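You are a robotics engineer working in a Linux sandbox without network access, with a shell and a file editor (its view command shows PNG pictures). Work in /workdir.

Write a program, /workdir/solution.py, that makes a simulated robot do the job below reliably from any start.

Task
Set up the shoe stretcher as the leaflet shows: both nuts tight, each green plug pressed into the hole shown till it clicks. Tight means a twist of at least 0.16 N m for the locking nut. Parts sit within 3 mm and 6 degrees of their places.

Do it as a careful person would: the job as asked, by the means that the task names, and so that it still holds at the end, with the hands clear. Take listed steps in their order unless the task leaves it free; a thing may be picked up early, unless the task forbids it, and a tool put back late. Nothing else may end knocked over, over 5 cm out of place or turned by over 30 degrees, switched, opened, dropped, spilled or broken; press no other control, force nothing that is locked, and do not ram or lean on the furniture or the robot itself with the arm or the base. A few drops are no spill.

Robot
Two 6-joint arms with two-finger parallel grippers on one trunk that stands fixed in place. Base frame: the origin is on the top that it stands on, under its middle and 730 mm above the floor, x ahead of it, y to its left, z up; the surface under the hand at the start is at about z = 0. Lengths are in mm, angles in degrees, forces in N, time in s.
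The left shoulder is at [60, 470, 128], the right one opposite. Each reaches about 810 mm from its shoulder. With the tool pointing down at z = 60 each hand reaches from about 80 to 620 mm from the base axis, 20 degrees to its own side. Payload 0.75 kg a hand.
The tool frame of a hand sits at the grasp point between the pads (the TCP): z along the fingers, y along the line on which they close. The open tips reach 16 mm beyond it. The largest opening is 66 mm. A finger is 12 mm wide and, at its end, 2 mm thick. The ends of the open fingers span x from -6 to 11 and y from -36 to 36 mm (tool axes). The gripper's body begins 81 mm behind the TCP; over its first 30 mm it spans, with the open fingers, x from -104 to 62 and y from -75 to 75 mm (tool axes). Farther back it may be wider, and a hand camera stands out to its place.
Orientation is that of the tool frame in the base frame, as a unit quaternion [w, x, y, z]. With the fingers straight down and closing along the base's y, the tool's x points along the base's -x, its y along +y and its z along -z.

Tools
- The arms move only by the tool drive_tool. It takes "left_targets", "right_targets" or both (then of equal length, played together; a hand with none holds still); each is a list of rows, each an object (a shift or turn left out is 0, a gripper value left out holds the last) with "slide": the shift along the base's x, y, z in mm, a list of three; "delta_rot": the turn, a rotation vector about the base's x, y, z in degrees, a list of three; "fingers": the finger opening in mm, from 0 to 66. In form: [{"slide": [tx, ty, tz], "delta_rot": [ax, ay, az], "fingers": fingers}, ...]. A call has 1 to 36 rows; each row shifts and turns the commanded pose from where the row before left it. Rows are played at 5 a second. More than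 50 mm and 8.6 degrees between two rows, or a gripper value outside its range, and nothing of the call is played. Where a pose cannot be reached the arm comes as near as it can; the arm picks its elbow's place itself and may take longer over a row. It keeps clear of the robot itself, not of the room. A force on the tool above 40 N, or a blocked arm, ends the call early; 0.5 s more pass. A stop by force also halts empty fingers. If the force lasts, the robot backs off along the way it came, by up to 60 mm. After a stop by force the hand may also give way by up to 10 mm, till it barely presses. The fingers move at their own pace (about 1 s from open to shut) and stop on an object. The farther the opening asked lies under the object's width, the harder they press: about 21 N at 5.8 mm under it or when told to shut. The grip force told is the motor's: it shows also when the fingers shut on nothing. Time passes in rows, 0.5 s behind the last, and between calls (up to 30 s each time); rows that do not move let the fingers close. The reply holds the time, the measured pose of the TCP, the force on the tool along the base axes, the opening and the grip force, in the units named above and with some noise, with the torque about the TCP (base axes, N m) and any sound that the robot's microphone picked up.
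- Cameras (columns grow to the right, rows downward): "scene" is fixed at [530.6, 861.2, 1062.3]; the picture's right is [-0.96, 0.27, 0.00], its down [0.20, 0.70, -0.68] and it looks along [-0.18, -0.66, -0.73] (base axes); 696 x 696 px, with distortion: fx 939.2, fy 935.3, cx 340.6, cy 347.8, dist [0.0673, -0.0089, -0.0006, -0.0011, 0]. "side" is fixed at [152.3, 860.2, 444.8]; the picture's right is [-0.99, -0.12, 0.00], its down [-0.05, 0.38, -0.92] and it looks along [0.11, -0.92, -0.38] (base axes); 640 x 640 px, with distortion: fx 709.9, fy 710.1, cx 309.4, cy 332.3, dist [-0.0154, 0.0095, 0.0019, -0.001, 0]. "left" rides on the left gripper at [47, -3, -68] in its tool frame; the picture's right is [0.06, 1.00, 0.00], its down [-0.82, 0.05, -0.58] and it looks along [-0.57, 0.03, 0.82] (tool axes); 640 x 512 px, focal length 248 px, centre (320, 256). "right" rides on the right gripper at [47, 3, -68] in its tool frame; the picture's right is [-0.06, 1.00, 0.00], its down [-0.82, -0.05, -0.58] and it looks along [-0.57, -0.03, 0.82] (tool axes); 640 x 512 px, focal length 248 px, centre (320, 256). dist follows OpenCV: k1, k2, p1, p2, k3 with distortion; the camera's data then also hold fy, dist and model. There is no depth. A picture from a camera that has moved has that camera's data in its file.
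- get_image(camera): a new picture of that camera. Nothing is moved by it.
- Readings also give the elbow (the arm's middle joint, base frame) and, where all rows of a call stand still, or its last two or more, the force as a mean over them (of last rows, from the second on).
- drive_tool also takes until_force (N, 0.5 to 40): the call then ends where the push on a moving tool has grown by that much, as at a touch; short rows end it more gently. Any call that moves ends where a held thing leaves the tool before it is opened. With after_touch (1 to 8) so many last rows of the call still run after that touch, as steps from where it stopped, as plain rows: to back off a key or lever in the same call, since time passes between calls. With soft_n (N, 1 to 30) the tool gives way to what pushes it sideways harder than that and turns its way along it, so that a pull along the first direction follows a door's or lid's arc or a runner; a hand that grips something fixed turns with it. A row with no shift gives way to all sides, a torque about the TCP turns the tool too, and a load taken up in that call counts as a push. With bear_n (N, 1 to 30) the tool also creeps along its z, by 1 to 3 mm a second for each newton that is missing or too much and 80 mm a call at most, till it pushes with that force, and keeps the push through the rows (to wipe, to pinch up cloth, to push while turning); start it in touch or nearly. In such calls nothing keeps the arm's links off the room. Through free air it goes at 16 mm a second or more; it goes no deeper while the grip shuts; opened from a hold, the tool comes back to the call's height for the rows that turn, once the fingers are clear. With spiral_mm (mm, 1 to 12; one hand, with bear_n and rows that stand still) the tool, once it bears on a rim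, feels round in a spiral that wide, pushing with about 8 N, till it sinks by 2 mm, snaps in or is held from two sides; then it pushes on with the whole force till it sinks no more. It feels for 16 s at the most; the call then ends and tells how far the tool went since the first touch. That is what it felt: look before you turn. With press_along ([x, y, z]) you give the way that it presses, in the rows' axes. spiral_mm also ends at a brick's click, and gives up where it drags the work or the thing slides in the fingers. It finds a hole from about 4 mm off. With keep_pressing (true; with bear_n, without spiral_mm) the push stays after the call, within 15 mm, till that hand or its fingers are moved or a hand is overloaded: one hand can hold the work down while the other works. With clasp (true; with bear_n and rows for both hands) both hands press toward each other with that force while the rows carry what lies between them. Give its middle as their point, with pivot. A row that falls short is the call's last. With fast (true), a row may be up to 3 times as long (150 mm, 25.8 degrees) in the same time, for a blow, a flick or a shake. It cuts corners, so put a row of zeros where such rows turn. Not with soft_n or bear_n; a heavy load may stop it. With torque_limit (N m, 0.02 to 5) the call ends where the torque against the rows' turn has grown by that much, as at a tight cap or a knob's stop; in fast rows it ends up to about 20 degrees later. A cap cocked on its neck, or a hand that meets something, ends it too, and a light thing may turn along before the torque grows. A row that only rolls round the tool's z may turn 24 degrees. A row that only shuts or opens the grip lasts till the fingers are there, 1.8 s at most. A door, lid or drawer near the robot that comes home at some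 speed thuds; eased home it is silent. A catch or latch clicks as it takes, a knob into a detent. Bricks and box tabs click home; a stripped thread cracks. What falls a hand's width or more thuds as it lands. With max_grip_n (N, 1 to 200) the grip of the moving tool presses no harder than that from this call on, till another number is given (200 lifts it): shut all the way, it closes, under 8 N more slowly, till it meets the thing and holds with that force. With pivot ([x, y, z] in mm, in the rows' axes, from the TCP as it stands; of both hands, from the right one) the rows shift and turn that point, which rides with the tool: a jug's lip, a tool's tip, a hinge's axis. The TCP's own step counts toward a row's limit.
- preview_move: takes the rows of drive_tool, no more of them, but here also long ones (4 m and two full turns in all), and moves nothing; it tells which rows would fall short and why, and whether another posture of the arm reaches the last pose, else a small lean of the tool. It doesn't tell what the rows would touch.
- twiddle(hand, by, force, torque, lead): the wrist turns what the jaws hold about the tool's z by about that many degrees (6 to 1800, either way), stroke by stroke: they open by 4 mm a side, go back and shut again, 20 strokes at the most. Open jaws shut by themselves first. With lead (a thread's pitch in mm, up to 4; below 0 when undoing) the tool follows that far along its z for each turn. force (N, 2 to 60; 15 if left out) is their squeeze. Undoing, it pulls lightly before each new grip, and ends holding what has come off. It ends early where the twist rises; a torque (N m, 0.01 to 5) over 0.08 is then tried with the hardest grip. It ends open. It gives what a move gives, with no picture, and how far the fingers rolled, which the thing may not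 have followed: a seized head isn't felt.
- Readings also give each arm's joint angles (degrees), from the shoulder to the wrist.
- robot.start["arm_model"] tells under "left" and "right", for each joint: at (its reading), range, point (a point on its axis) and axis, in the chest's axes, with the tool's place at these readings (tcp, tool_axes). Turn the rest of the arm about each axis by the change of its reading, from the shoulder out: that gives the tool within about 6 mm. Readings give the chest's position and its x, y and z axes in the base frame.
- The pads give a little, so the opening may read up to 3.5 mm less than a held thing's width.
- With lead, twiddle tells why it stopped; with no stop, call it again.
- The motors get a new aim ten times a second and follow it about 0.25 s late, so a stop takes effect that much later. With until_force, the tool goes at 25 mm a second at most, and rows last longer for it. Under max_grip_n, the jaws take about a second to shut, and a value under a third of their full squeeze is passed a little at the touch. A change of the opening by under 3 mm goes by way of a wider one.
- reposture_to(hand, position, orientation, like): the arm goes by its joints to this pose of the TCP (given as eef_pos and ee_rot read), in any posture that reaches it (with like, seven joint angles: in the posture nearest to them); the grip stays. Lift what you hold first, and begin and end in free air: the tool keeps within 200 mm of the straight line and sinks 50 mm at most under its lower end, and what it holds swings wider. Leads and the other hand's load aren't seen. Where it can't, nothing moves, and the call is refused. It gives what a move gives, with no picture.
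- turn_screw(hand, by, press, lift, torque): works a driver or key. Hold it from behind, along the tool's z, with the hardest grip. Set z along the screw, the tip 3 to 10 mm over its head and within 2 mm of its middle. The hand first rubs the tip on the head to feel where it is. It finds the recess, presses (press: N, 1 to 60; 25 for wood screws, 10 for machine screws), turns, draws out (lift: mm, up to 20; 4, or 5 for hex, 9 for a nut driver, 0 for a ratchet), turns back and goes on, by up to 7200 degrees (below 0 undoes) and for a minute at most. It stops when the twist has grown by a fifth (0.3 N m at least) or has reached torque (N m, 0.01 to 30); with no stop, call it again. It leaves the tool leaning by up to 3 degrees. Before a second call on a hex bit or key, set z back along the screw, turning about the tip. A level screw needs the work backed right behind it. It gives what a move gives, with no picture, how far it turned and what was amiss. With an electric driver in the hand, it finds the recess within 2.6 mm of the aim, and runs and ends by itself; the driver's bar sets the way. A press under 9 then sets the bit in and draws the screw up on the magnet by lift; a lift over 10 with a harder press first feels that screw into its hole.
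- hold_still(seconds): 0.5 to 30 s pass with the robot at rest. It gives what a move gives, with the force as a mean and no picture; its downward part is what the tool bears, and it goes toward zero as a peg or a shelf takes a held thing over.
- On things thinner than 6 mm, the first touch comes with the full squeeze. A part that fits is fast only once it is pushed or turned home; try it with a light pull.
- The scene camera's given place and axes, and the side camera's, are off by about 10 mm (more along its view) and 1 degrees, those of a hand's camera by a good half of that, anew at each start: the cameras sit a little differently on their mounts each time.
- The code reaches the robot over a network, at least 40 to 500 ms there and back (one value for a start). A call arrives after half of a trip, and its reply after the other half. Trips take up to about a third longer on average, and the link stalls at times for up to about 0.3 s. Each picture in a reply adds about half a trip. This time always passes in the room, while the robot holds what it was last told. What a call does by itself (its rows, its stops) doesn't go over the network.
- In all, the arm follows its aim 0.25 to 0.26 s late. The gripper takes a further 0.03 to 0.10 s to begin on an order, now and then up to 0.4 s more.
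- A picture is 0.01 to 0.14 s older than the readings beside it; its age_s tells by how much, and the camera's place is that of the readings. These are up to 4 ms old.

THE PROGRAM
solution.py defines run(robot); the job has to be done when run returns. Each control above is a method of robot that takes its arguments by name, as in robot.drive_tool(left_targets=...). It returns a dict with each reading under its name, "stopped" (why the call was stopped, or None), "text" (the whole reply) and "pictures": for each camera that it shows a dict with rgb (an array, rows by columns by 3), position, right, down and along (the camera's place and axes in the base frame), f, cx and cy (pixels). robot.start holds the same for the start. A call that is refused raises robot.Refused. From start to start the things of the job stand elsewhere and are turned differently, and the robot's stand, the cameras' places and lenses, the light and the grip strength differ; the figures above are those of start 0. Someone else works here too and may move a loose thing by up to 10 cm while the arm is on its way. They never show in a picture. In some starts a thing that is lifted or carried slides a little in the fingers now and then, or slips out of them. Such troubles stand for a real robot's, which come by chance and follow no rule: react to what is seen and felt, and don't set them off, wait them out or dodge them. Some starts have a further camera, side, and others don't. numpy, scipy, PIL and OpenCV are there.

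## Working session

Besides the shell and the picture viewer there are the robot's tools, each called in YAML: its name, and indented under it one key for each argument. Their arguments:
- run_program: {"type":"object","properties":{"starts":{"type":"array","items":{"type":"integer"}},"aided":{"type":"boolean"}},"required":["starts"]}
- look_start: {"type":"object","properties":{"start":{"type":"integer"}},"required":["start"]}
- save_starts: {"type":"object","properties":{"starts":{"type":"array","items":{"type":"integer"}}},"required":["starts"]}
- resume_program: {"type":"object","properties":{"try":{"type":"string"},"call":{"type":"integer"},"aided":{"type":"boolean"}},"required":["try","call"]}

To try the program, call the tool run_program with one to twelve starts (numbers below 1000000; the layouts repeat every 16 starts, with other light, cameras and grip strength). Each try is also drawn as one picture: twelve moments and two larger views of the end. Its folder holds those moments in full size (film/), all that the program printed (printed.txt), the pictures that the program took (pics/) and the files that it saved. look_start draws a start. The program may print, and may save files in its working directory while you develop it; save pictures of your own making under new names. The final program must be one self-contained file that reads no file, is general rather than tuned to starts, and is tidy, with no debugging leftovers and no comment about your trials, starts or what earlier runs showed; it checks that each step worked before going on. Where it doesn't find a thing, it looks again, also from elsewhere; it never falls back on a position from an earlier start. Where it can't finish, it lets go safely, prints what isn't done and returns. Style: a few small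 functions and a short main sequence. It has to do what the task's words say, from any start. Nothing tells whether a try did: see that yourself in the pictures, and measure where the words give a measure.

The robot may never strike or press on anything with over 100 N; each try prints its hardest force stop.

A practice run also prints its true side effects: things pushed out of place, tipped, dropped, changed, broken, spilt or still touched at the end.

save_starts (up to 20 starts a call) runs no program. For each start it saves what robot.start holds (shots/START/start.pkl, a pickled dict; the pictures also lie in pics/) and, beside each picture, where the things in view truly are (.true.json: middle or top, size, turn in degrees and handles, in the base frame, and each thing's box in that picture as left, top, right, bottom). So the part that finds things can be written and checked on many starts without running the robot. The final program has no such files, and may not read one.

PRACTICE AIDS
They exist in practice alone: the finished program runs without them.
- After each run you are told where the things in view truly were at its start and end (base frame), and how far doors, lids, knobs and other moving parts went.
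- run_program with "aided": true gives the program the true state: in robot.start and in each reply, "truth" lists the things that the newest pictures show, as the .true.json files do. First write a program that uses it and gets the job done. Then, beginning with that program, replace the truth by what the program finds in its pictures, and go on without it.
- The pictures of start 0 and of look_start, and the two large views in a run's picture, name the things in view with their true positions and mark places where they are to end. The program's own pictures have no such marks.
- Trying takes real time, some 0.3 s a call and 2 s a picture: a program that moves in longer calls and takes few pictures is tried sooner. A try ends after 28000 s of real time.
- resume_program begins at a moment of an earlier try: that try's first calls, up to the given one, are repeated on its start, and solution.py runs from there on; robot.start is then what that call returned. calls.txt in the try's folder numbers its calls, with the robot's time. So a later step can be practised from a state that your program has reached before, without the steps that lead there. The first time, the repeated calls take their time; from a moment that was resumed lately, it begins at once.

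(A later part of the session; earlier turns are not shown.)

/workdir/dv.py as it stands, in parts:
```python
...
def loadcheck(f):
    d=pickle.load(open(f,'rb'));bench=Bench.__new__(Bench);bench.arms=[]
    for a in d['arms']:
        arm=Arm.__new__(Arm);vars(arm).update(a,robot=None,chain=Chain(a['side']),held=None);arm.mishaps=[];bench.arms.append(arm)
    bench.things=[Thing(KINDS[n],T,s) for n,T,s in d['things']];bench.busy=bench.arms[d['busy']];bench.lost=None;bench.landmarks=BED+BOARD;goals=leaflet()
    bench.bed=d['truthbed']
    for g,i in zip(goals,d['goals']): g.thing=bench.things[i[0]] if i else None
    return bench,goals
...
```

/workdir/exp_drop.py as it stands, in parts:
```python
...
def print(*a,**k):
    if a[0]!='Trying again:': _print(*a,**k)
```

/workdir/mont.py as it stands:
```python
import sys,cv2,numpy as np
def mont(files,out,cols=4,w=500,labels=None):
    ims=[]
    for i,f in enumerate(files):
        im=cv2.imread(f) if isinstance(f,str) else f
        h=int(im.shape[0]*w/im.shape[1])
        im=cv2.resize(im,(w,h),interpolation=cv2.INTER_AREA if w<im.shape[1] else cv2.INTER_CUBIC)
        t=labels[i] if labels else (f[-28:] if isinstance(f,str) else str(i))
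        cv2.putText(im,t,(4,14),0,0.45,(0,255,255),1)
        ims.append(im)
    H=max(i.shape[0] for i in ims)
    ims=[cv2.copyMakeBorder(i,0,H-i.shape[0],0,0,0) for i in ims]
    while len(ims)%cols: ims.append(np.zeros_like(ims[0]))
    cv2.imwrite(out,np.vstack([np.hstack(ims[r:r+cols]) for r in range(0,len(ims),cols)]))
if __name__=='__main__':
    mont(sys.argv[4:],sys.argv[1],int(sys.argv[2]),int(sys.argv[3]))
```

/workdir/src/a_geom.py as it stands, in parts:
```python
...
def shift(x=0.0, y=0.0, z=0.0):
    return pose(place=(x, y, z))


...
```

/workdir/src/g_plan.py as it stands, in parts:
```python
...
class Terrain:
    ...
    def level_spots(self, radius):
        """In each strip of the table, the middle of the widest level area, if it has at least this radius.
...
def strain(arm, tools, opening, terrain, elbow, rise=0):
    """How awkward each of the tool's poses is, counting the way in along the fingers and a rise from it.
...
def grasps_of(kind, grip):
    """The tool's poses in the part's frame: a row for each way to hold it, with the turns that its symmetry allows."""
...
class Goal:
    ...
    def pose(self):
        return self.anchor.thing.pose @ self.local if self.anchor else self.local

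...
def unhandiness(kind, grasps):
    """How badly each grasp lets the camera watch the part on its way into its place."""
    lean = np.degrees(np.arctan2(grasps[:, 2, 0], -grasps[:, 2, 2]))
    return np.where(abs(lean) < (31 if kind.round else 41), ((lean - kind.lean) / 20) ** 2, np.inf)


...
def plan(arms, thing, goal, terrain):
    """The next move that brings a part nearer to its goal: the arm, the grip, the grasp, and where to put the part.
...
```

```bash
cd /workdir && cat src/c_shapes.py && cat dv.py && cat devlog.py && cat sm2.sh exp.py
```

```text
# ---------------------------------------------------------------- the shapes of things

def box(x0, x1, y0, y1, z0, z1, chamfer=0.0):
    c = chamfer
    return np.array([*itertools.product((x0, x1), (y0, y1), (z0, z1 - c)),
                     *itertools.product((x0 + c, x1 - c), (y0 + c, y1 - c), (z1,))], float)


def circle(radius, z, sides=20):
    angles = np.linspace(0, 2 * np.pi, sides + 1)
    return np.c_[radius * np.cos(angles), radius * np.sin(angles), np.full(sides + 1, z)]


def lathe(profile, sides=20):
    return np.vstack([circle(radius, z, sides)[1:] for radius, z in profile])


def along_edges(solids, spacing):
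    """Points about `spacing` apart on the edges of convex pieces."""
    points = np.vstack([np.linspace(*solid.ends.swapaxes(0, 1), 24).reshape(-1, 3) for solid in solids])
    return points[np.unique(np.rint(points / spacing), axis=0, return_index=True)[1]]


def station_shape(y):
    wedge = [(x, y + side * half, z) for x, half in ((-60, 2.7), (-20.5, 7)) for side in (1, -1) for z in (40, 48.5)]
    return [Solid(box(-99, 133, y - 39.7, y + 39.7, 28, 40), YELLOW, 60),
            Solid(box(85, 105, y - 5.8, y + 5.8, 40, 78, 2)),
            Solid(lathe([(4, 78), (4, 93), (3, 94)], 12) + [95, y, 0]),
            Solid(box(-70, -20, y + 20, y + 28, 40, 48, 2)),
            Solid(box(-70, -20, y - 28, y - 20, 40, 48, 2)),
            Solid(wedge, YELLOW, 60),
            Solid(lathe([(3.8, -20), (3.8, 50)], 8)[:, [2, 0, 1]] + [0, y, 44.5], DARK)]


BED = [Solid(box(-140, 140, -135, 135, 12, 28, 2), BLUE), *station_shape(72), *station_shape(-72)]
RACK_HOLES = [(-110, y) for y in (240, 300, -240, -300)]
BOARD = [Solid(box(-125, -95, y - 50, y + 50, 12, 22), YELLOW) for y in (270, -270)]
BOARD += [Mark(circle(4, 22, 12) + [x, y, 0], Z, DARK) for x, y in RACK_HOLES]
BOARD += [Mark([(x, -406, 12), (x, 406, 12)], Z, BLUE, 88, (0, 0, 12)) for x in (152, -152)]
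BOARD += [Mark([(-152, y, z), (152, y, z)], facing * y * Y, BLUE, 89, (0, 0, z))
          for y in (406, -406) for z, facing in ((12, -1), (24, 1))]
FURNITURE = np.array([(-155, 155, -420, 420, 12), (-155, 155, 406, 420, 24), (-155, 155, -420, -406, 24),
                      (-125, -95, 220, 320, 22), (-125, -95, -320, -220, 22), (-140, 140, -135, 135, 28),
                      *[(x0, x1, y - half, y + half, top) for y in (72, -72) for x0, x1, half, top in
                        ((-99, 133, 40, 40), (-70, -20, 28, 48), (-20, 50, 4, 48), (85, 105, 6, 94))]], np.float32)
GRID = np.stack(np.meshgrid(np.arange(-450, 400, 2.0), np.arange(-750, 750, 2.0), indexing="ij"), -1)
FLOOR = np.max([top * ((GRID > (x0, y0)) & (GRID < (x1, y1))).all(-1) for x0, x1, y0, y1, top in FURNITURE], 0)


def cells_of(points):
    """The rows and columns of the grid's cells under the points."""
    index = np.rint((np.asarray(points)[..., :2] - GRID[0, 0]) / 2).astype(int)
    return tuple(np.moveaxis(np.clip(index, 0, np.subtract(FLOOR.shape, 1)), -1, 0))


def heel_shape(tint):
    """The origin lies under the slot, and the round side points along x."""
    arc = np.radians(np.linspace(-90, 90, 9))
    plan = np.r_[[(-32, 25.6), (-32, -25.6)], np.c_[4.1 + 27.9 * np.cos(arc), 25.6 * np.sin(arc)]]
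    layers = ((0, 0.965), (5.6, 1.01), (29, 0.96), (40, 0.805))
    points = [(1.8 + scale * x, scale * y, z) for z, scale in layers for x, y in plan]
    slot = [(10.5 * a, 6.3 * b, 40) for a, b in ((1, 1), (1, -1), (-1, -1), (-1, 1), (1, 1))]
    return [Solid(points, tint, 50), Mark(slot, Z, DARK, inside=(0, 0, 40))]


def toe_holes(length, bulge):
    """The far and the near hole."""
    far, near = (40.6, 33) if length > 130 else (39.3, 30)
    return np.array([(-43, 16 * bulge, far), (-85, 16 * bulge, near)])


def toe_shape(length, bulge, tint):
    """The origin lies at the foot of the back end of the flat side, and the toe points along -x."""
    ribs = [(0, 31.1, 51.7), (0.12, 33.8, 49), (0.25, 36.2, 44.7), (0.4, 37.7, 41.6), (0.55, 38, 38.7),
            (0.7, 35.6, 34.3), (0.82, 30.4, 30), (0.92, 22.4, 25.6), (0.97, 14.3, 22.6), (1, 6.8, 17.6)]
    section = [(0, 0), (0, 1), (0.32, 1), (0.65, 0.953), (0.867, 0.828), (0.962, 0.657), (1, 0.29), (0.99, 0)]
    points = [(-length * along, bulge * width * a, height * b) for along, width, height in ribs for a, b in section]
    holes = [Mark(circle(5.7, 0, 12) + hole, Z, DARK, 50) for hole in toe_holes(length, bulge)]
    return [Solid(points, tint, 50), *holes]


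NUT = [Solid(lathe([(14.7, 4.5), (14.7, 14), (13.5, 16)], 24), PLAIN, 50),
       Solid(lathe([(8.2, 0), (8.2, 4.5)], 12), YELLOW),
       Mark(circle(6.7, 16.2), Z, YELLOW), Mark(circle(4.4, 16.2), Z, DARK),
       Mark(circle(8.2, 0), -Z, YELLOW), Mark(circle(4.4, 0), -Z, DARK)]
PLUG = [Solid(lathe([(9.9, 6.8), (9.9, 15.4), (9.1, 17.3), (7, 20.2), (3, 21.8)]), GREEN, 70),
        Solid(lathe([(2.9, 0), (2.9, 7)], 10))]

FINGER_EDGE = np.array([(17.4, 18.1, -25), (8.6, 1, 16.3), (8.6, 0, 16.3), (-1.5, 0, 16.3), (-23.6, 6.2, -45)])
FINGER_PIECES = [np.r_[FINGER_EDGE, [(-1.5, 1, 16.3), (-23.6, 27, -45), (19, 5, -32), (19, 21, -32)]],
                 np.array([(x, y, z) for x, z in ((18, -28), (29, -40), (32, -52), (27, -66), (-30, -66), (-24, -45))
                           for y in (5 - (z + 28) / 10, 21 - (z + 28) / 2.2)]),
                 box(-30, 27, 8, 42, -81, -62)]


def finger_edges(opening):
    lines = []
    for side in (1, -1):
        line = (FINGER_EDGE + [0, opening / 2, 0]) * [1, side, 1]
        inside = np.array([0, side * (opening / 2 + 14), -30])
        lines += [Mark(part, (1, 0, -1), DARK, 170, inside) for part in (line[:2], line[2:])]
    return lines


def finger_clouds(opening):
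    return [(piece + [0, opening / 2, 0]) * [1, side, 1] for piece in FINGER_PIECES for side in (1, -1)]
import os
os.environ['OPENBLAS_NUM_THREADS']='1'
import glob,pickle,json,time,sys
for _f in sorted(glob.glob('/workdir/src/[a-y]_*.py')): exec(compile(open(_f).read(),_f,'exec'))
from mont import mont
np.set_printoptions(precision=2, suppress=True, linewidth=200)
def camT(p): return pose(Rotation.from_matrix(np.array([p['right'],p['down'],p['along']],float).T).as_matrix(),p['position'])
def toolT(r,h):
    q=r[h+'_ee_rot'];return pose(Rotation.from_quat([*q[1:],q[0]]).as_matrix(),r[h+'_eef_pos'])
def loadpic(f):
    d=json.load(open(f+'.json'));d['rgb']=cv2.imread(f+'.png')[...,::-1];return d
def draw(pic,items,s=1.0,pad=20,crop=False,gamma=.75):
    """items: (shape, seen_as[, screens])"""
    U=[pic.pixels(apply(it[1],outline(pic,it[0],it[1],it[2] if len(it)>2 else (),3000)[0])) for it in items]
    im=(255*np.clip(pic.rgb[...,::-1]/255,0,1)**gamma).astype('u1');x0=y0=0
    if crop is not False:
        A=np.vstack(U) if crop is True else np.array(crop)
        if len(A):
            c=(A.min(0)+A.max(0))/2;r=int(min((A.max(0)-A.min(0)).max()/2+pad,255));x0,y0=np.clip(c-r,0,pic.size-2*r).astype(int);im=im[y0:y0+2*r,x0:x0+2*r]
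    if s>20: s=s/im.shape[1]
    c=cv2.resize(im,None,fx=s,fy=s,interpolation=cv2.INTER_CUBIC)
    for k,uv in enumerate(U):
        for p in (uv-[x0,y0]+.5)*s-.5: cv2.circle(c,tuple(np.round(p*8).astype(int)),5,[(255,0,255),(255,255,0),(0,0,255),(0,255,255)][k%4],-1,cv2.LINE_AA,3)
    return c
def views(run,s):
    out=[]
    for v in pickle.load(open(f'/workdir/runs/{run:03d}_start{s}/log.pkl','rb')):
        if 'rgb' not in v: continue
        p=Picture(dict(rgb=v['rgb'],f=247.7,cx=320,cy=256),v.get('gain',1.0));p.camera=v['camera'];p.fingers=np.unpackbits(v['fingers']).reshape(512,640);v['pic']=p;out.append(v)
    return out
def crop(p,centre,r,w=400,gamma=.8):
    c=apply(inv(p.camera),centre);uv=p.pixels(c);k=r/c[2]*p.f;s=w/(2*k)
    M=np.array([[s,0,w/2-s*uv[0]],[0,s,w/2-s*uv[1]]]);im=(255*np.clip(p.rgb[...,::-1]/255,0,1)**gamma).astype('u1')
    return cv2.warpAffine(im,M,(w,w),flags=cv2.INTER_CUBIC)[::-1,::-1].copy()
KINDS={k.name:k for f in FAMILIES for k in f};KINDS['bunion plug']=PLUGS
def looks(run,s):
    out=[];d=f'/workdir/runs/{run:03d}_start{s}';f=open(d+'/looks.pkl','rb');F=sorted((x[:-4] for x in glob.glob(d+'/pics/*.png') if '/000_' not in x),key=lambda x:int(x.split('/')[-1].split('_')[0]))
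    while True:
        try: v=pickle.load(f)
        except EOFError: return out
        v['file']=F[v['images']-1];out.append(v)
def lookpic(v):
    p=Picture(loadpic(v['file']),v['gain']);p.camera=v['camera'];p.fingers=p.covered([apply(inv(v['mount']),c) for c in finger_clouds(v['opening'])],3);return p
def true_pose(t,bed):
    k=KINDS[t['name']];c=(0,0,8) if k is NUTS else (0,0,11) if k is PLUGS else (2.5,0,20) if 'heel' in k.name else (k.middle[0],np.sign(k.middle[1])*18.5,26)
    return inv(bed)@shift(*t['centre'])@turn(Z,t['yaw']+90)@shift(*-np.array(c))
def note(*a): pass
def loadcheck(f):
    d=pickle.load(open(f,'rb'));bench=Bench.__new__(Bench);bench.arms=[]
    for a in d['arms']:
        arm=Arm.__new__(Arm);vars(arm).update(a,robot=None,chain=Chain(a['side']),held=None);arm.mishaps=[];bench.arms.append(arm)
    bench.things=[Thing(KINDS[n],T,s) for n,T,s in d['things']];bench.busy=bench.arms[d['busy']];bench.lost=None;bench.landmarks=BED+BOARD;goals=leaflet()
    bench.bed=d['truthbed']
    for g,i in zip(goals,d['goals']): g.thing=bench.things[i[0]] if i else None
    return bench,goals
def rawlooks(run,s):
    out=[];f=open(f'/workdir/runs/{run:03d}_start{s}/looks.pkl','rb')
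    while True:
        try: out.append(pickle.load(f))
        except EOFError: return out


import os, pickle, time, traceback
np.set_printoptions(precision=2, suppress=True, linewidth=200)
PARTS={'long pale':(140,-1),'short pale':(120,1),'long dark':(140,1),'short dark':(120,-1)}
SPY=[];NPIC=[0]
def note(*a):
    print(*a,file=open('log.txt','a'))
def looked(arm,picture,fit,before):
    NPIC[0]+=1
    moving=abs(arm.angles-arm.before_picture).max()
    if fit.support<.6 or moving>.3 or np.linalg.norm(difference(before,picture.camera)[:3])>3: note('      look#%d %s sup %.2f n %d'%(NPIC[0],arm.name,fit.support,fit.count),difference(before,picture.camera).round(1),'moving %.2f'%moving)
    pickle.dump(dict(n=NPIC[0],hand=arm.name,gain=arm.gain,camera=picture.camera,mount=arm.mount,opening=arm.opening,tool=arm.tool,angles=arm.angles,held=arm.held and (arm.held.kind.name,arm.held.pose),truth=SPY[0].truth,bed=SPY[0].bed,call=SPY[0].n,images=SPY[0].images,support=fit.support),open('looks.pkl','ab'))
def truth_bed(truth):
    t=[t for t in truth if 'bed' in t['name']]
    return shift(t[0]['centre'][0],t[0]['centre'][1],0)@turn(Z,t[0]['yaw']+90) if t else None
def versus(thing):
    S=SPY[0]
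    if not S.truth: return ''
    P=apply(thing.pose,thing.kind.skin);c=apply(thing.pose,(thing.kind.skin.min(0)+thing.kind.skin.max(0))/2)
    C=[(apply(inv(S.bed),t['centre'])-c,t) for t in S.truth if thing.kind.name in t['name']]
    if not C: return '| unseen'
    d,t=min(C,key=lambda x:np.linalg.norm(x[0]))
    return '| true %s t%d'%(d.round(1),t['tilt'])+(' y%d'%t['yaw'] if 'plug' not in t['name'] else '')
def tell(pre,old,new):
    note(pre,'#%d %s sup %.2f at %s t%.0f d %s'%(NPIC[0],new.kind.name,new.support,new.pose[:3,3].round(1),new.tilt,(difference(old.pose,new.pose) if not new.kind.round else new.middle-old.middle).round(1)),versus(new))
def tell_held(arm,picture,goal,held):
    T=picture.camera@inv(arm.mount)@held.pose
    note('    #%d held sup %.2f d %s off %s'%(NPIC[0],held.support,difference(arm.held.pose,held.pose).round(1),difference(goal.pose,T).round(1)),versus(Thing(held.kind,T)))
def state(a):
    r=a.reply;return 'open %.1f grip %.1f F %s'%(a.opening,r[a.name+'_grasp_force'],np.array(r[a.name+'_force']))
class Spy:
    def __init__(m,robot):
        m.r=robot;m.start=robot.start;m.Refused=robot.Refused;m.truth=robot.start.get('truth');m.n=0;m.t=0;m.images=0;m.bed=m.truth and truth_bed(m.truth);SPY[:]=[m]
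    def __getattr__(m,name):
        def call(**k):
            m.n+=1
            try: r=getattr(m.r,name)(**k)
            except m.Refused as e: note('   REFUSED',name,e);raise
            m.t=r.get('time_s',m.t)
            if m.t>CAP or os.path.exists('/workdir/STOP'): raise TimeoutError('dev cap')
            if name=='get_image':
                m.truth=r.get('truth');m.images+=1
                if m.truth and truth_bed(m.truth) is not None: m.bed=truth_bed(m.truth)
            else:
                extra=' | '.join(l for l in r['text'].split('\n') if l.strip() and not l.startswith(('left_','right_','time_s','chest','left joints allow','right joints allow','stops so far')))
                if extra: note('   [%d %s t%.0f] %s'%(m.n,name,r.get('time_s',0),extra[:200]))
            return r
        return call

CAP=2300;RESUME=None;UNTIL=99
def checkpoint(bench,goals):
    th=lambda t:(t.kind.name,t.pose,t.support)
    d=dict(arms=[{a:b for a,b in vars(arm).items() if a not in('robot','chain','held')} for arm in bench.arms],things=[th(t) for t in bench.things],busy=bench.arms.index(bench.busy),bed=bench.landmarks is BED,lost=bench.lost and th(bench.lost),
           goals=[[i for i,t in enumerate(bench.things) if t is g.thing] for g in goals],state=[(g.done,g.turned) for g in goals],n=SPY[0].n,truthbed=SPY[0].bed)
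    pickle.dump(d,open('check%d.pkl'%SPY[0].n,'wb'));note('CHECK call',SPY[0].n,'cpu %.0f'%time.process_time())
def dev_resume(robot):
    d=pickle.load(open(RESUME,'rb'));K={k.name:k for f in FAMILIES for k in f};bench=Bench.__new__(Bench);bench.arms=[];robot.n=d['n'];robot.bed=d['truthbed']
    for a in d['arms']:
        arm=Arm.__new__(Arm);vars(arm).update(a,robot=robot,chain=Chain(a['side']),held=None);bench.arms.append(arm)
    mk=lambda n,T,s:Thing(K[n],T,s)
    bench.things=[mk(*t) for t in d['things']];bench.busy=bench.arms[d['busy']];bench.lost=d['lost'] and mk(*d['lost']);bench.landmarks=BED if d['bed'] else BED+BOARD;bench.scatter=np.array([30,30,25,0]);bench.random=np.random.default_rng(1);goals=leaflet()
    for g,i,st in zip(goals,d['goals'],d['state']): g.thing=bench.things[i[0]] if i else None;g.done,g.turned=st
    dev_work(bench,goals)
def dev_work(bench,goals):
    achieve(bench,goals[:UNTIL]);review(bench,goals[:UNTIL]);achieve(bench,goals[:UNTIL]);stand_clear(bench)
grep -E "INJECT|TROUBLE|move t|  push |GOAL|GAVE|survey|TIGHT" $1/log.txt | grep -v "injected drop" | sed -e 's/ block//; s/stopped in row [0-9]* //; s/the force on the tool passed its limit/FORCE/; s/(the readings.*//; s/\.0,/,/g; s/  */ /g' | cut -c1-${2:-120} | uniq -c | sed 's/^ *1 //; s/^ *//'
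CAP=3000
```

```bash
cd /workdir && cp tmp/final_v2.py solution.py && sh sm2.sh runs/042_start161 130 | head -60; ls runs/042_start161/check*.pkl | tr '\n' ' '
```

```text
survey 0 [('dark heel', 62, -356, 31, 1, 0.9), ('short dark toe block', 56, -267, 38, 0, 0.99), ('long dark toe block', 29, -188,
move t93 pale heel left [ 2.5 0.5 2. 15. 0. ] [ 62. 355. 32.] -> [95. 72. 40.] tilt 1
INJECT pale heel swing [127. 149. 141.]
survey 0 [('pale heel', 157, 195, 37, 95, 0.92)]
move t145 pale heel left [ 36.6 1.2 0.3 -61. 3. ] [158. 196. 37.] -> [-22. 312. 38.] tilt 96
move t200 pale heel left [ 27.9 2.5 3.1 -75.4 3. ] [-42. 311. 37.] -> [-42. 294. 43.] tilt 91
move t270 pale heel left [15.2 2.7 2.6 45. 0. ] [-41. 314. 44.] -> [-33. 334. 12.] tilt 90
move t317 pale heel left [ 2.9 0.7 2.2 -20. 0. ] [-33. 337. 31.] -> [95. 72. 40.] tilt 0
GOAL pale heel t377
move t377 dark heel right [ 0. 0. 0. -0. 0.] [ 62. -356. 31.] -> [ 95. -72. 40.] tilt 2
GOAL dark heel t437
move t437 long pale toe left [ 0.2 0.1 0.2 -5. 0. ] [ 30. 187. 36.] -> [10. 63. 40.] tilt 0
INJECT long pale toe swing [-13. 121. 142.]
survey 0 [('long pale toe', -10, 172, 31, 89, 0.92)]
push long pale toe left 3.2 [-10. 172. 31.] [72. 56. 0.] z [-0. -0. -1.] y [ 1. -0. 0.]
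TROUBLE the long pale toe cannot be gripped
survey 0 [('long pale toe', 20, 201, 30, 89, 0.98)]
push long pale toe left 0.9 [ 20. 201. 31.] [ 58. -25. 0.] z [ 0. -0. -1.] y [0.26 0.97 0. ]
TROUBLE the long pale toe cannot be gripped
survey 0 [('long pale toe', 36, 189, 30, 89, 0.94)]
push long pale toe left 0.7 [ 34. 190. 31.] [44. 22. 0.] z [ 0.03 -0. -1. ] y [-0. -1. 0.]
TROUBLE the long pale toe cannot be gripped
survey 0 [('long pale toe', 50, 200, 30, 88, 0.98)]
push long pale toe left 0.7 [ 50. 201. 31.] [-48. -13. 0.] z [ 0. -0. -1.] y [0.87 0.5 0. ]
TROUBLE the long pale toe cannot be gripped
survey 0 [('long pale toe', 36, 192, 31, 88, 0.91)]
push long pale toe left 1.2 [ 36. 193. 31.] [61. 17. 0.] z [-0.02 -0.03 -1. ] y [-0.87 0.5 0. ]
TROUBLE the long pale toe cannot be gripped
survey 0 [('long pale toe', 67, 206, 30, 89, 0.89)]
push long pale toe left 4.7 [ 67. 207. 31.] [-91. -4. 0.] z [-0. -0. -1.] y [ 0.71 -0.71 0. ]
TROUBLE the long pale toe cannot be gripped
survey 0 [('long pale toe', 35, 191, 30, 89, 0.97)]
push long pale toe left 2.4 [ 34. 191. 31.] [-44. 23. 0.] z [-0.03 -0.01 -1. ] y [-0.26 0.97 0. ]
TROUBLE the long pale toe cannot be gripped
survey 0 [('long pale toe', 7, 204, 31, 89, 0.96)]
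GAVE UP the long pale toe cannot be fitted
move t915 short pale toe left [ 3.4 1.2 2.3 -0. 0. ] [ 40. 267. 38.] -> [10. 81. 40.] tilt 0
INJECT short pale toe swing [ 23. 199. 100.]
survey 0 [('short pale toe', 33, 254, 30, 85, 0.86)]
move t961 short pale toe left [ 35.1 10.4 5.7 -45. 3. ] [ 33. 251. 30.] -> [-19. 342. 12.] tilt 97
move t1027 short pale toe left [11.9 4.1 7.8 35. 0. ] [ -2. 317. 73.] -> [10. 81. 40.] tilt 90
GOAL short pale toe t1082
move t1082 long dark toe right [ 0.1 0. 0. -0. 0. ] [ 29. -188. 38.] -> [ 10. -63. 40.] tilt 0
INJECT long dark toe over [-57. -41. 106.]
survey 0 [('long dark toe', -58, 0, 47, 92, 0.96)]
move t1138 long dark toe left [ 30.1 5.7 5.6 -45. 3. ] [-58. 1. 46.] -> [ 19. 290. 12.] tilt 92
TIGHT ROUTE 917 [ 0. 37.] [ -9. 42. 139.] [-90. -1. 94.]
TROUBLE the long dark toe is not where it was
TIGHT ROUTE 488 [0 0] [-96. -1. 96.] [-20. 510. 260.]
survey 0 [('long dark toe', -58, 0, 47, 92, 1.04)]
move t1188 long dark toe left [ 30.3 5.6 5.7 -61.3 3. ] [-59. 1. 46.] -> [ 26. 335. 12.] tilt 92
TIGHT ROUTE 1317 [ 2. 37.] [-43. 76. 126.] [-96. -1. 89.]
move t1246 long dark toe left [11.9 3.4 8.5 40. 0. ] [ -3. 314. 82.] -> [ 10. -63. 40.] tilt 90
GOAL long dark toe t1298
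move t1298 short dark toe right [ 1.2 0. 1.2 -0. 0. ] [ 56. -267. 38.] -> [ 10. -81. 40.] tilt 0
INJECT short dark toe over [ -47. -100. 99.]
survey 0 [('short dark toe', -46, -94, 77, 6, 1.0)]
push short dark toe right 0.9 [-46. -94. 77.] [46. -0. 0.] z [ 0. 0. -1.] y [-0.87 0.5 0. ]
TROUBLE the short dark toe cannot be gripped
survey 0 [('short dark toe', -16, -96, 76, 9, 1.0)]
runs/042_start161/check102.pkl runs/042_start161/check151.pkl runs/042_start161/check187.pkl runs/042_start161/check241.pkl runs/042_start161/check293.pkl runs/042_start161/check310.pkl runs/042_start161/check314.pkl runs/042_start161/check335.pkl runs/042_start161/check339.pkl runs/042_start161/check361.pkl runs/042_start161/check366.pkl runs/042_start161/check389.pkl runs/042_start161/check394.pkl runs/042_start161/check418.pkl runs/042_start161/check423.pkl runs/042_start161/check448.pkl runs/042_start161/check45.pkl runs/042_start161/check453.pkl runs/042_start161/check474.pkl runs/042_start161/check478.pkl runs/042_start161/check500.pkl runs/042_start161/check506.pkl runs/042_start161/check522.pkl runs/042_start161/check526.pkl runs/042_start161/check573.pkl runs/042_start161/check61.pkl runs/042_start161/check616.pkl runs/042_start161/check63.pkl runs/042_start161/check634.pkl runs/042_start161/check638.pkl runs/042_start161/check652.pkl runs/042_start161/check657.pkl runs/042_start161/check697.pkl runs/042_start161/check744.pkl runs/042_start161/check762.pkl runs/042_start161/check766.pkl runs/042_start161/check786.pkl runs/042_start161/check790.pkl 
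```

```bash
cd /workdir && cat src/e_arm.py
```

```text
# ---------------------------------------------------------------- one arm, steered in the bed's frame

DOWN = turn(Y, 180)
FRICTION = np.array([0.1, 0.55, 0.27, 0.18, 0.17, 0.1])
PASSING = slice(20, 26)
RAIL = np.array([-582, 285])


class Trouble(Exception):
    """A step went wrong in a way that calls for a fresh look."""


def droop(angles):
    """How many degrees each joint sinks under the arm's weight."""
    upper, fore, hand = np.sin(np.radians(np.cumsum(angles[..., [1, 2, 4]], -1) + [11, 0, 0])).T
    none = np.zeros_like(hand)
    return np.stack([none, 1.05 * upper + 0.45 * fore, 0.45 * fore + 0.2 * hand, none, 0.15 * hand, none], -1)


def camera_pose(data):
    axes = np.array([data["right"], data["down"], data["along"]]).T
    return pose(Rotation.from_matrix(axes).as_matrix(), data["position"])


def white_balance(picture):
    """The gains that give the board its true colour or, if the board is burnt out, the steel plates on the bed."""
    def colours(xs, ys, z):
        pixels = picture.project([(x, side * y, z) for x in xs for y in ys for side in (1, -1)])
        return picture.sample(pixels[picture.clear(pixels)])

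    board = colours(range(-145, 150, 10), range(150, 220, 10), 12)
    board = np.median(board[board[:, 2] >= np.median(board[:, 2])], 0)
    if board.max() < BURNT:
        return CREAM / board
    return STEEL / np.median(colours(range(-10, 70, 4), (45, 55, 90, 100), 40), 0)


class Arm:
    """The readings are off by some degrees, so each picture of the bed refines `errors`: the place of the base (6),
    the joints' offsets (6), the tool's seat (6), the links' bending (2), and offsets that pass with the posture (6)."""

    def __init__(self, robot, name, side):
        self.robot, self.name, self.side, self.chain = robot, name, side, Chain(side)
        self.clicked, self.wanted, self.mishaps = False, np.eye(4), []
        self.read(robot.start)
        self.told_mount = inv(self.chain.tool(self.angles)) @ camera_pose(robot.start["pictures"][name])
        self.mount, self.gain, self.base = self.told_mount, np.ones(3), np.eye(4)
        self.errors, self.looked_from, self.held = np.zeros(26), self.angles, None
        self.covariance = spread_of(25, 25, 1, 0.1, 0.1, 3, *[2.5] * 6, 1, 1, 1, 0.4, 0.4, 0.4, 0.5, 0.5, *[0.15] * 6)
        self.rest()

    def read(self, reply):
        w, x, y, z = reply[self.name + "_ee_rot"]
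        told = pose(Rotation.from_quat([x, y, z, w]).as_matrix(), reply[self.name + "_eef_pos"])
        self.angles, self.opening = self.chain.angles(told), reply[self.name + "_opening"]
        self.force, self.twist = reply[self.name + "_force"][2], -told[:3, 2] @ reply[self.name + "_ft_torque"]
        self.squeeze = reply[self.name + "_grasp_force"]
        self.clicked |= "snap" in reply["text"]
        self.reply = reply  #D

    def offsets(self, angles, errors):
        return errors[6:12] + errors[PASSING] + droop(angles) * [0, errors[18], errors[19], 0, 0, 0]

    def tool_at(self, angles, errors):
        tool = self.chain.tool(angles + self.offsets(angles, errors))
        return self.base @ from_twist(errors[:6]) @ tool @ from_twist(errors[12:18])

    @property
    def tool(self):
        return self.tool_at(self.angles, self.errors)

    @property
    def roll(self):
        return -self.side * self.angles[5]

    @property
    def holding(self):
        return self.opening > 3

    def angles_for(self, tool):
        """The joint readings at which the tool has this pose, or this stack of poses."""
        base = self.base @ from_twist(self.errors[:6])
        true = self.chain.angles(inv(base) @ tool @ inv(from_twist(self.errors[12:18])), 12)
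        return true - self.offsets(true, self.errors)

    def rail_room(self, angles):
        """How far the upper arm keeps from the rail on the side wall, at each row of joint readings."""
        base = self.base @ from_twist(self.errors[:6])
        waist, shoulder = np.radians(angles + self.offsets(angles, self.errors)).T[:2]
        upper = np.c_[np.sin(shoulder) * np.cos(waist), -self.side * np.sin(shoulder) * np.sin(waist), np.cos(shoulder)]
        return unit((upper @ base[:3, :3].T)[:, :0:-1]) @ ((apply(base, self.chain.shoulder)[1:] - RAIL) * (1, -1)) - 38

    def picture(self):
        reply = self.robot.get_image(camera=self.name)
        data = reply["pictures"][self.name]
        self.clicked |= "snap" in reply["text"]
        self.before_picture = self.angles  #D
        self.angles = self.chain.angles(camera_pose(data) @ inv(self.told_mount))
        return self.mounted(Picture(data, self.gain))

    def mounted(self, picture):
        picture.camera = self.tool @ self.mount
        picture.fingers = picture.covered([apply(inv(self.mount), cloud) for cloud in finger_clouds(self.opening)], 3)
        return picture

    def find_mount(self, picture):
        """Measure from the fingers' edges where the camera sits on the hand. Returns whether they were found."""
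        picture.fingers, best = np.zeros_like(picture.fingers), 0
        for offset in itertools.product((0, 8, -8), (0, 8, -8), (0, 13, -13)):
            guess = self.told_mount @ shift(*offset)
            fit = Fit([Sight(picture, finger_edges(self.opening), np.eye(4), inv(guess))],
                      spread_of(8, 8, 8, 0.7, 0.7, 0.7), (30, 15, 8, 5, 3))
            if fit.support > best:
                best, self.mount = fit.support, guess @ inv(fit.correction)
        self.mounted(picture)
        return best > 0.8

    def locate(self, picture, landmarks, screens=()):
        """Refine the arm's errors and the picture's pose from the landmarks; `screens` may hide parts of them."""
        fade = np.ones(26)
        fade[PASSING] = np.exp(-np.linalg.norm(self.angles - self.looked_from) / 25)
        errors = self.errors * fade
        covariance = self.covariance * np.outer(fade, fade) + np.diag(0.15 ** 2 * (1 - fade ** 2))
        camera = self.tool_at(self.angles, errors) @ self.mount
        slopes = np.array([twist_of(inv(self.tool_at(self.angles, errors + step) @ self.mount) @ camera)
                           for step in np.eye(26) * 0.01]).T / 0.01
        expected = slopes @ covariance @ slopes.T + spread_of(0.3, 0.3, 0.3, 0.08, 0.08, 0.08)
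        doubt = np.sqrt(np.trace(expected[:3, :3]) + 20 * np.trace(expected[3:, 3:]))
        reaches = [reach for reach in (30, 18, 10, 6) if reach < 2 * doubt] + [4, 2.5]
        screens = [(piece, inv(camera) @ place) for piece, place in screens]
        fit = Fit([Sight(picture, landmarks, np.eye(4), inv(camera), screens)], expected, reaches)
        if fit.support > 0.5:
            gain = covariance @ slopes.T @ np.linalg.inv(expected)
            errors = errors + gain @ twist_of(fit.correction)
            remaining = np.linalg.inv(np.linalg.inv(expected) + fit.certainty)
            covariance = covariance - gain @ (expected - remaining) @ gain.T
            camera = camera @ inv(fit.correction)
        self.errors, self.covariance, self.looked_from, picture.camera = errors, covariance, self.angles, camera
        return fit

    def doubt(self, size=1.2):
        """Allow for the bed having been nudged by about so many mm."""
        self.covariance = self.covariance + spread_of(size, size, 0, 0, 0, size / 5, *[0] * 20)

    def find_bed(self, picture):
        """Take the bed's frame from the largest blue patch, and set the camera's colours right."""
        cells = np.stack(np.meshgrid(np.arange(0, 700, 5.0), np.arange(-500, 500, 5.0), [28.0]), -1)[:, :, 0]
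        pixels = picture.project(apply(self.base, cells))
        blue = np.where(picture.clear(pixels), traits(picture.sample(pixels)) @ BLUE, np.nan)
        blue = np.nan_to_num(blue - np.nanmean(blue))
        match = cv2.blur(blue, (56, 54)) - 0.5 * cv2.blur(blue, (60, 90))
        middle = cells[np.unravel_index(match.argmax(), match.shape)] * [1, 1, 0]
        guesses = []
        for yaw, x, y in itertools.product((0, -15, 15), (0, -25, 25), (0, -25, 25)):
            guess = copy.copy(self)
            guess.base = inv(shift(*middle) @ shift(x, y) @ turn(Z, yaw))
            guesses.append((guess.locate(copy.copy(picture), BED + BOARD).support, guess.base))
            if guesses[-1][0] > 0.8:
                break
        support, base = max(guesses, key=lambda guess: guess[0])
        if support < 0.6:
            return False
        self.base = base
        self.locate(picture, BED + BOARD)
        self.gain = white_balance(picture)
        note("  gain", self.name, self.gain.round(2))  #D
        return True

    def rest(self):
        """Have the motors hold the arm where it is. From then on `aim` is the very pose that the robot was told."""
        self.aim, self.lead = np.clip(self.angles - droop(self.angles), LOWEST, HIGHEST), np.zeros(6)
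        tool = self.chain.tool(self.aim)
        quaternion = np.roll(Rotation.from_matrix(tool[:3, :3]).as_quat(), 1)
        with contextlib.suppress(self.robot.Refused):
            self.read(self.robot.reposture_to(hand=self.name, position=list(tool[:3, 3]), orientation=list(quaternion),
                                              like=list(np.insert(self.aim, 2, 0))))

    def play(self, aims, fingers=None, **options):
        """Send the motors through these joint angles, one row each. Returns why the robot stopped, if it did."""
        for first in range(0, len(aims), 36):
            chunk = aims[first:first + 36]
            tools = [self.chain.tool(angles) for angles in [self.aim, *chunk]]
            rows = [dict(slide=list(step[:3]), delta_rot=list(step[3:])) for step in map(difference, tools, tools[1:])]
            if fingers is not None:
                rows[0]["fingers"] = float(np.clip(fingers, 0, 66))
            try:
                reply = self.robot.drive_tool(**{self.name + "_targets": rows}, **options)
            except self.robot.Refused as refusal:
                self.rest()
                raise Trouble(refusal)
            self.read(reply)
            self.aim = chunk[-1]
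            if reply["stopped"] or "out of reach" in reply["text"]:
                self.rest()
                return reply["stopped"] or "out of reach"

    def follow(self, path, pace=1.0, **options):
        """Go through these joint readings, easing in and out, and leading each joint by its friction."""
        start = self.angles
        path = np.clip(np.unwrap([start, *path], period=360, axis=0), LOWEST, HIGHEST)
        legs = [np.linspace(a, b, int(abs(b - a).max() / 5) + 2)[1:] for a, b in zip(path, path[1:])]
        path = np.vstack([path[0], *legs])
        tools = [self.chain.tool(angles) for angles in path]
        steps = np.array(list(map(difference, tools, tools[1:])))
        length = np.r_[0, np.cumsum(np.maximum(np.linalg.norm(steps[:, :3], axis=1) / 40,
                                               np.linalg.norm(steps[:, 3:], axis=1) / 6.5) + 1e-6)]
        count = int(length[-1] / pace + min(2, np.sqrt(3 * length[-1] / pace))) + 1
        speeds = np.minimum(np.minimum(np.arange(1, count + 1), np.arange(count, 0, -1)), 3)
        marks = np.cumsum(speeds) / speeds.sum() * length[-1]
        rows = np.array([np.interp(marks, length, joint) for joint in path.T]).T
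        bias = self.aim + droop(start) - start - self.lead
        aims, lead = [], self.lead
        for row, step in zip(rows, np.diff([start, *rows], axis=0)):
            lead = np.clip(lead + 12 * step, -FRICTION, FRICTION)
            aims.append(row - droop(row) + lead + bias * np.exp(-np.linalg.norm(row - start) / 25))
        stopped = self.play(aims + aims[-1:] * int(length[-1] > 0.5), **options)
        if not stopped:
            self.lead = lead
        return stopped

    def line(self, goal, pace=1.0, **options):
        """Move the tool straight to a pose."""
        start = self.tool
        step = difference(start, goal)
        count = int(max(np.linalg.norm(step[:3]) / 15, np.linalg.norm(step[3:]) / 5)) + 1
        tools = np.array([moved(start, step * k / count) for k in range(1, count + 1)])
        return self.follow(self.angles_for(tools), pace, **options)

    def swing_to(self, goal, **options):
        """Move by the joints to a pose."""
        return self.follow(np.linspace(self.angles, self.angles_for(goal), 4)[1:], **options)

    def settle(self, held, goal, tolerance=1.5):
        """Bring a pose that rides with the tool to a goal. Returns whether it got about there."""
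        for _ in range(3):
            if stopped := self.line(goal @ inv(held), 0.6):
                raise Trouble(stopped)
            error = difference(self.tool @ held, goal)
            if abs(error[2]) < tolerance and np.linalg.norm(error[:2]) < 3:
                break
        self.nudge(held, goal, 0.8, 2)
        return np.linalg.norm(difference(self.tool @ held, goal)) < 6

    def nudge(self, held, goal, tolerance, tries):
        """Bring a riding pose over the goal by the wrist alone, which moves the tool in finer steps than the arm."""
        def error_at(angles):
            return difference(self.tool_at(angles, self.errors) @ held, goal)[[0, 1, 5]]

        for _ in range(tries):
            error = error_at(self.angles)
            if np.linalg.norm(error[:2]) < tolerance and abs(error[2]) < 0.8:
                break
            slopes = np.array([error - error_at(self.angles + step) for step in np.eye(6)[3:]]).T
            self.follow([self.angles + np.r_[0, 0, 0, np.clip(np.linalg.solve(slopes, error), -2, 2)]])

    def lower(self, held, goal, height, force):
        """Sink by the shoulder until a riding pose is so high over the goal, or the tool bears with that force.
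        The wrist keeps it over the goal. Returns the height that it got to."""
        for _ in range(30):
            gap = (self.tool @ held - goal)[2, 3]
            note("      lower", difference(goal, self.tool @ held).round(1), "F %.1f" % self.force)  #D
            if gap < height + 0.5 or self.force > force:
                break
            if self.force < 12:
                self.nudge(held, goal, 0.6, 3)
            if self.follow([self.angles + np.clip((gap - height) / 9, 0.15, 0.3) * np.eye(6)[1]]):
                break
        gap = (self.tool @ held - goal)[2, 3]
        note("      lowered %.1f" % gap, state(self))  #D
        if self.force > 10:
            self.rest()
        return gap

    def grip(self, opening, force=200):
        return self.play([self.aim] * 2, opening, max_grip_n=force)

    def spin(self, angle, step, bear=False):
        """Roll the tool about its own z, by so many degrees a row, and let it come to rest.
        If it is to bear down, the shoulder takes up its friction meanwhile, so that the tool cannot drift upward."""
        rows = int(np.ceil(abs(angle) / step))
        shares = np.minimum(np.arange(0 if bear else 1, rows + 2) / rows, 1)
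        aims = self.aim - self.side * angle * shares[:, None] * np.eye(6)[5]
        aims[:-1, 1] += bear * FRICTION[1]
        if stopped := self.play(aims):
            raise Trouble(stopped)

    def steady(self, held, goal):
        """Bring a riding pose to a goal for good: rolling to and fro shakes the joints free of their friction."""
        for _ in range(3):
            error = difference(self.tool @ held, goal)[:3]
            note("      steady", -error.round(1), self.lead)  #D
            if np.linalg.norm(error / (2.2, 2.2, 3.2)) < 1 and not self.lead.any():
                break
            change = 0.6 * (self.angles_for(goal @ inv(held)) - self.angles) * [1, 1, 1, 1, 1, 0] - self.lead
            self.lead = np.zeros(6)
            self.play([self.aim + change - self.side * np.eye(6)[5] * roll for roll in 23 * np.r_[0:6, 6:-1:-1, 0]])
```

```bash
cd /workdir && cat > t103.py <<'E'
from dv import *
def table(arms,kind,T,terrain,elbow,rise=0,unh=False):
    grasps=[grasps_of(kind,g) for g in kind.grips]
    for arm in arms:
        for gi,(grip,rows) in enumerate(zip(kind.grips,grasps)):
            c=(strain(arm,T@rows,grip.width+7 if rise else grip.opening,terrain,elbow,rise)+grip.cost/2).min(1)
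            if unh: c=c+unhandiness(kind,rows[:,0])
            ok=np.flatnonzero(np.isfinite(c))
            if len(ok):
                print('  ',arm.name,'grip',gi,'n',len(rows),'ok',[(int(k),round(float(c[k]),1)) for k in ok][:30])
for f in sys.argv[1:]:
    bench,goals=loadcheck(f)
    goal=[g for g in goals if g.thing is None and not g.kind.round][0]
    thing=[t for t in bench.things if t.kind is goal.kind][0];kind=thing.kind
    print(f,kind.name,thing.middle.round(),thing.pose[2,:3].round(2),'xaxis',thing.pose[:3,0].round(2))
    terrain=bench.terrain(thing)
    print('here');table(bench.arms,kind,thing.pose,terrain,45)
    print('goal');table(bench.arms,kind,shift(z=6)@goal.pose,terrain,62,goal.clear,True)
    print('spots',np.round(terrain.level_spots(kind.size/2+12)).tolist())
    print('spots45',np.round(terrain.level_spots(45)).tolist())
    print(plan(bench.arms,thing,goal,terrain))
E
python3 t103.py runs/042_start161/check335.pkl runs/042_start161/check389.pkl 2>&1 | cut -c1-330
```

```text
Traceback (most recent call last):
  File "/workdir/t103.py", line 14, in <module>
    thing=[t for t in bench.things if t.kind is goal.kind][0];kind=thing.kind
          ~~~~~~~~~~~~~~~~~~~~~~~~~~~~~~~~~~~~~~~~~~~~~~~~^^^
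IndexError: list index out of range
```

```bash
cd /workdir && python3 t103.py runs/042_start161/check339.pkl runs/042_start161/check394.pkl 2>&1 | cut -c1-330
```

```text
runs/042_start161/check339.pkl long pale toe block [ 20. 201.  30.] [ 0.   -1.    0.02] xaxis [ 0.92 -0.4   0.  ]
here
   left grip 2 n 88 ok [(13, 3.7), (14, 2.3), (15, 1.3), (16, 0.9), (17, 0.4), (18, 0.2), (19, 0.1), (20, 0.0), (21, 0.1), (22, 0.1), (23, 0.3), (24, 0.5), (25, 0.8), (26, 1.6), (57, 4.7), (58, 2.9), (59, 1.8), (60, 1.2), (61, 0.8), (62, 0.4), (63, 0.4), (64, 0.3), (65, 0.3), (66, 0.4), (67, 0.6), (68, 0.8), (69, 1.1), (70, 1.4)
   left grip 3 n 118 ok [(13, 8.3), (15, 7.1), (16, 5.9), (17, 4.8), (18, 4.0), (19, 3.5), (20, 3.3), (21, 3.2), (22, 3.1), (23, 3.0), (24, 3.1), (25, 3.1), (26, 3.3), (27, 3.5), (28, 3.8), (29, 4.4), (73, 8.0), (74, 7.5), (75, 6.4), (76, 5.3), (77, 4.3), (78, 3.7), (79, 3.5), (80, 3.4), (81, 3.3), (82, 3.3), (83, 3.3), (84, 3.4
goal
   left grip 0 n 78 ok [(9, 6.1), (10, 4.7), (11, 3.5), (12, 2.4), (13, 1.6), (14, 0.9), (15, 0.4), (16, 0.2), (17, 0.3), (18, 0.8), (19, 1.7), (48, 6.1), (49, 4.7), (50, 3.5), (51, 2.5), (52, 1.6), (53, 1.0), (54, 0.5), (55, 0.2), (56, 0.2), (57, 0.6), (58, 1.3), (59, 2.5)]
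   left grip 1 n 86 ok [(10, 7.1), (11, 5.7), (12, 4.5), (13, 3.4), (14, 2.6), (15, 1.9), (16, 1.4), (17, 1.2), (18, 1.4), (19, 1.9), (20, 2.9), (53, 7.1), (54, 5.7), (55, 4.5), (56, 3.5), (57, 2.6), (58, 2.0), (59, 1.5), (60, 1.2), (61, 1.3), (62, 1.7), (63, 2.4), (64, 3.7)]
   left grip 5 n 96 ok [(4, 13.1), (5, 11.7), (6, 10.5), (7, 9.4), (8, 8.6), (9, 7.9), (10, 7.6), (11, 7.7), (12, 8.2), (13, 9.3), (52, 13.1), (53, 11.7), (54, 10.5), (55, 9.5), (56, 8.6), (57, 8.0), (58, 7.6), (59, 7.5), (60, 7.8), (61, 8.7)]
   left grip 6 n 92 ok [(29, 12.1), (30, 10.5), (31, 9.4), (32, 8.6), (33, 7.9), (34, 7.4), (35, 7.2), (36, 7.1), (37, 7.2), (38, 7.7), (39, 8.5), (40, 9.7), (76, 10.5), (77, 9.5), (78, 8.6), (79, 8.0), (80, 7.5), (81, 7.2), (82, 7.1), (83, 7.2), (84, 7.6), (85, 8.4), (86, 9.4)]
   right grip 0 n 78 ok [(9, 6.1), (10, 4.7), (11, 3.5), (12, 2.4), (13, 1.6), (14, 0.9), (15, 0.4), (16, 0.1), (17, 0.0), (18, 0.2), (19, 0.7), (20, 1.6), (21, 3.0), (48, 6.1), (49, 4.7), (50, 3.5), (51, 2.5), (52, 1.6), (53, 1.0), (54, 0.5), (55, 0.2), (56, 0.2), (57, 0.3), (58, 0.8), (59, 1.7), (60, 3.1)]
   right grip 1 n 86 ok [(10, 7.1), (11, 5.7), (12, 4.5), (13, 3.4), (14, 2.6), (15, 1.9), (16, 1.4), (17, 1.1), (18, 1.0), (19, 1.2), (20, 1.8), (21, 2.8), (53, 7.1), (54, 5.7), (55, 4.5), (56, 3.5), (57, 2.6), (58, 2.0), (59, 1.5), (60, 1.2), (61, 1.2), (62, 1.3), (63, 1.9), (64, 2.9)]
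   right grip 5 n 96 ok [(4, 13.1), (5, 11.7), (6, 10.5), (7, 9.4), (8, 8.6), (9, 7.9), (10, 7.4), (11, 7.2), (12, 7.3), (13, 7.9), (14, 9.0), (52, 13.1), (53, 11.7), (54, 10.5), (55, 9.5), (56, 8.6), (57, 8.0), (58, 7.5), (59, 7.3), (60, 7.4), (61, 8.0), (62, 9.1)]
   right grip 6 n 92 ok [(29, 12.1), (30, 10.5), (31, 9.4), (32, 8.6), (33, 7.9), (34, 7.4), (35, 7.1), (36, 7.0), (37, 7.1), (38, 7.4), (39, 8.0), (40, 8.8), (76, 10.5), (77, 9.5), (78, 8.6), (79, 8.0), (80, 7.5), (81, 7.2), (82, 7.1), (83, 7.2), (84, 7.5), (85, 8.1), (86, 9.0)]
spots []
spots45 [[-12.0, -344.0, 12.0], [-44.0, -314.0, 12.0], [-230.0, -116.0, 0.0], [-230.0, -104.0, 0.0], [-226.0, -34.0, 0.0], [-224.0, 104.0, 0.0], [-228.0, 118.0, 0.0], [0.0, 190.0, 12.0], [-42.0, 314.0, 12.0], [-32.0, 336.0, 12.0]]
None
runs/042_start161/check394.pkl long pale toe block [ 50. 200.  30.] [ 0.   -1.    0.03] xaxis [ 0.87 -0.5   0.  ]
here
   left grip 2 n 88 ok [(16, 1.0), (17, 0.6), (18, 0.3), (19, 0.1), (20, 0.1), (21, 0.1), (22, 0.2), (23, 0.5), (24, 0.9), (60, 1.6), (61, 0.9), (62, 0.5), (63, 0.4), (64, 0.3), (65, 0.4)]
   left grip 3 n 118 ok [(17, 5.7), (18, 4.2), (19, 3.6), (20, 3.3), (21, 3.2), (22, 3.1), (23, 3.0), (24, 3.1), (25, 3.2), (26, 3.3), (27, 3.6), (76, 6.4), (77, 4.5), (78, 3.8), (79, 3.6), (80, 3.4), (81, 3.4), (82, 3.3), (83, 3.4)]
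goal
   left grip 0 n 78 ok [(9, 6.1), (10, 4.7), (11, 3.5), (12, 2.4), (13, 1.6), (14, 0.9), (15, 0.4), (16, 0.2), (17, 0.3), (18, 0.8), (19, 1.7), (48, 6.1), (49, 4.7), (50, 3.5), (51, 2.5), (52, 1.6), (53, 1.0), (54, 0.5), (55, 0.2), (56, 0.2), (57, 0.6), (58, 1.3), (59, 2.5)]
   left grip 1 n 86 ok [(10, 7.1), (11, 5.7), (12, 4.5), (13, 3.4), (14, 2.6), (15, 1.9), (16, 1.4), (17, 1.2), (18, 1.4), (19, 1.9), (20, 2.8), (53, 7.1), (54, 5.7), (55, 4.5), (56, 3.5), (57, 2.6), (58, 2.0), (59, 1.5), (60, 1.2), (61, 1.3), (62, 1.7), (63, 2.5), (64, 3.7)]
   left grip 5 n 96 ok [(4, 13.1), (5, 11.7), (6, 10.5), (7, 9.4), (8, 8.6), (9, 7.9), (10, 7.6), (11, 7.7), (12, 8.2), (13, 9.3), (52, 13.1), (53, 11.7), (54, 10.5), (55, 9.5), (56, 8.6), (57, 8.0), (58, 7.6), (59, 7.5), (60, 7.8), (61, 8.7)]
   left grip 6 n 92 ok [(29, 12.1), (30, 10.5), (31, 9.4), (32, 8.6), (33, 7.9), (34, 7.4), (35, 7.2), (36, 7.1), (37, 7.2), (38, 7.7), (39, 8.5), (40, 9.7), (76, 10.5), (77, 9.5), (78, 8.6), (79, 8.0), (80, 7.5), (81, 7.2), (82, 7.1), (83, 7.2), (84, 7.6), (85, 8.4), (86, 9.4)]
   right grip 0 n 78 ok [(9, 6.1), (10, 4.7), (11, 3.5), (12, 2.4), (13, 1.6), (14, 0.9), (15, 0.4), (16, 0.1), (17, 0.0), (18, 0.2), (19, 0.7), (20, 1.6), (21, 3.0), (48, 6.1), (49, 4.7), (50, 3.5), (51, 2.5), (52, 1.6), (53, 1.0), (54, 0.5), (55, 0.2), (56, 0.2), (57, 0.3), (58, 0.8), (59, 1.7), (60, 3.1)]
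   right grip 1 n 86 ok [(10, 7.1), (11, 5.7), (12, 4.5), (13, 3.4), (14, 2.6), (15, 1.9), (16, 1.4), (17, 1.1), (18, 1.0), (19, 1.2), (20, 1.8), (21, 2.8), (53, 7.1), (54, 5.7), (55, 4.5), (56, 3.5), (57, 2.6), (58, 2.0), (59, 1.5), (60, 1.2), (61, 1.2), (62, 1.3), (63, 1.9), (64, 2.9)]
   right grip 5 n 96 ok [(4, 13.1), (5, 11.7), (6, 10.5), (7, 9.4), (8, 8.6), (9, 7.9), (10, 7.4), (11, 7.2), (12, 7.3), (13, 7.9), (14, 9.0), (52, 13.1), (53, 11.7), (54, 10.5), (55, 9.5), (56, 8.6), (57, 8.0), (58, 7.5), (59, 7.3), (60, 7.4), (61, 8.0), (62, 9.1)]
   right grip 6 n 92 ok [(29, 12.1), (30, 10.5), (31, 9.4), (32, 8.6), (33, 7.9), (34, 7.4), (35, 7.1), (36, 7.0), (37, 7.1), (38, 7.4), (39, 8.0), (40, 8.8), (76, 10.5), (77, 9.5), (78, 8.6), (79, 8.0), (80, 7.5), (81, 7.2), (82, 7.1), (83, 7.2), (84, 7.5), (85, 8.1), (86, 9.0)]
spots []
spots45 [[-12.0, -344.0, 12.0], [-44.0, -314.0, 12.0], [-230.0, -116.0, 0.0], [-230.0, -104.0, 0.0], [-226.0, -34.0, 0.0], [-224.0, 104.0, 0.0], [-228.0, 118.0, 0.0], [0.0, 190.0, 12.0], [-42.0, 314.0, 12.0], [-32.0, 336.0, 12.0]]
None
```

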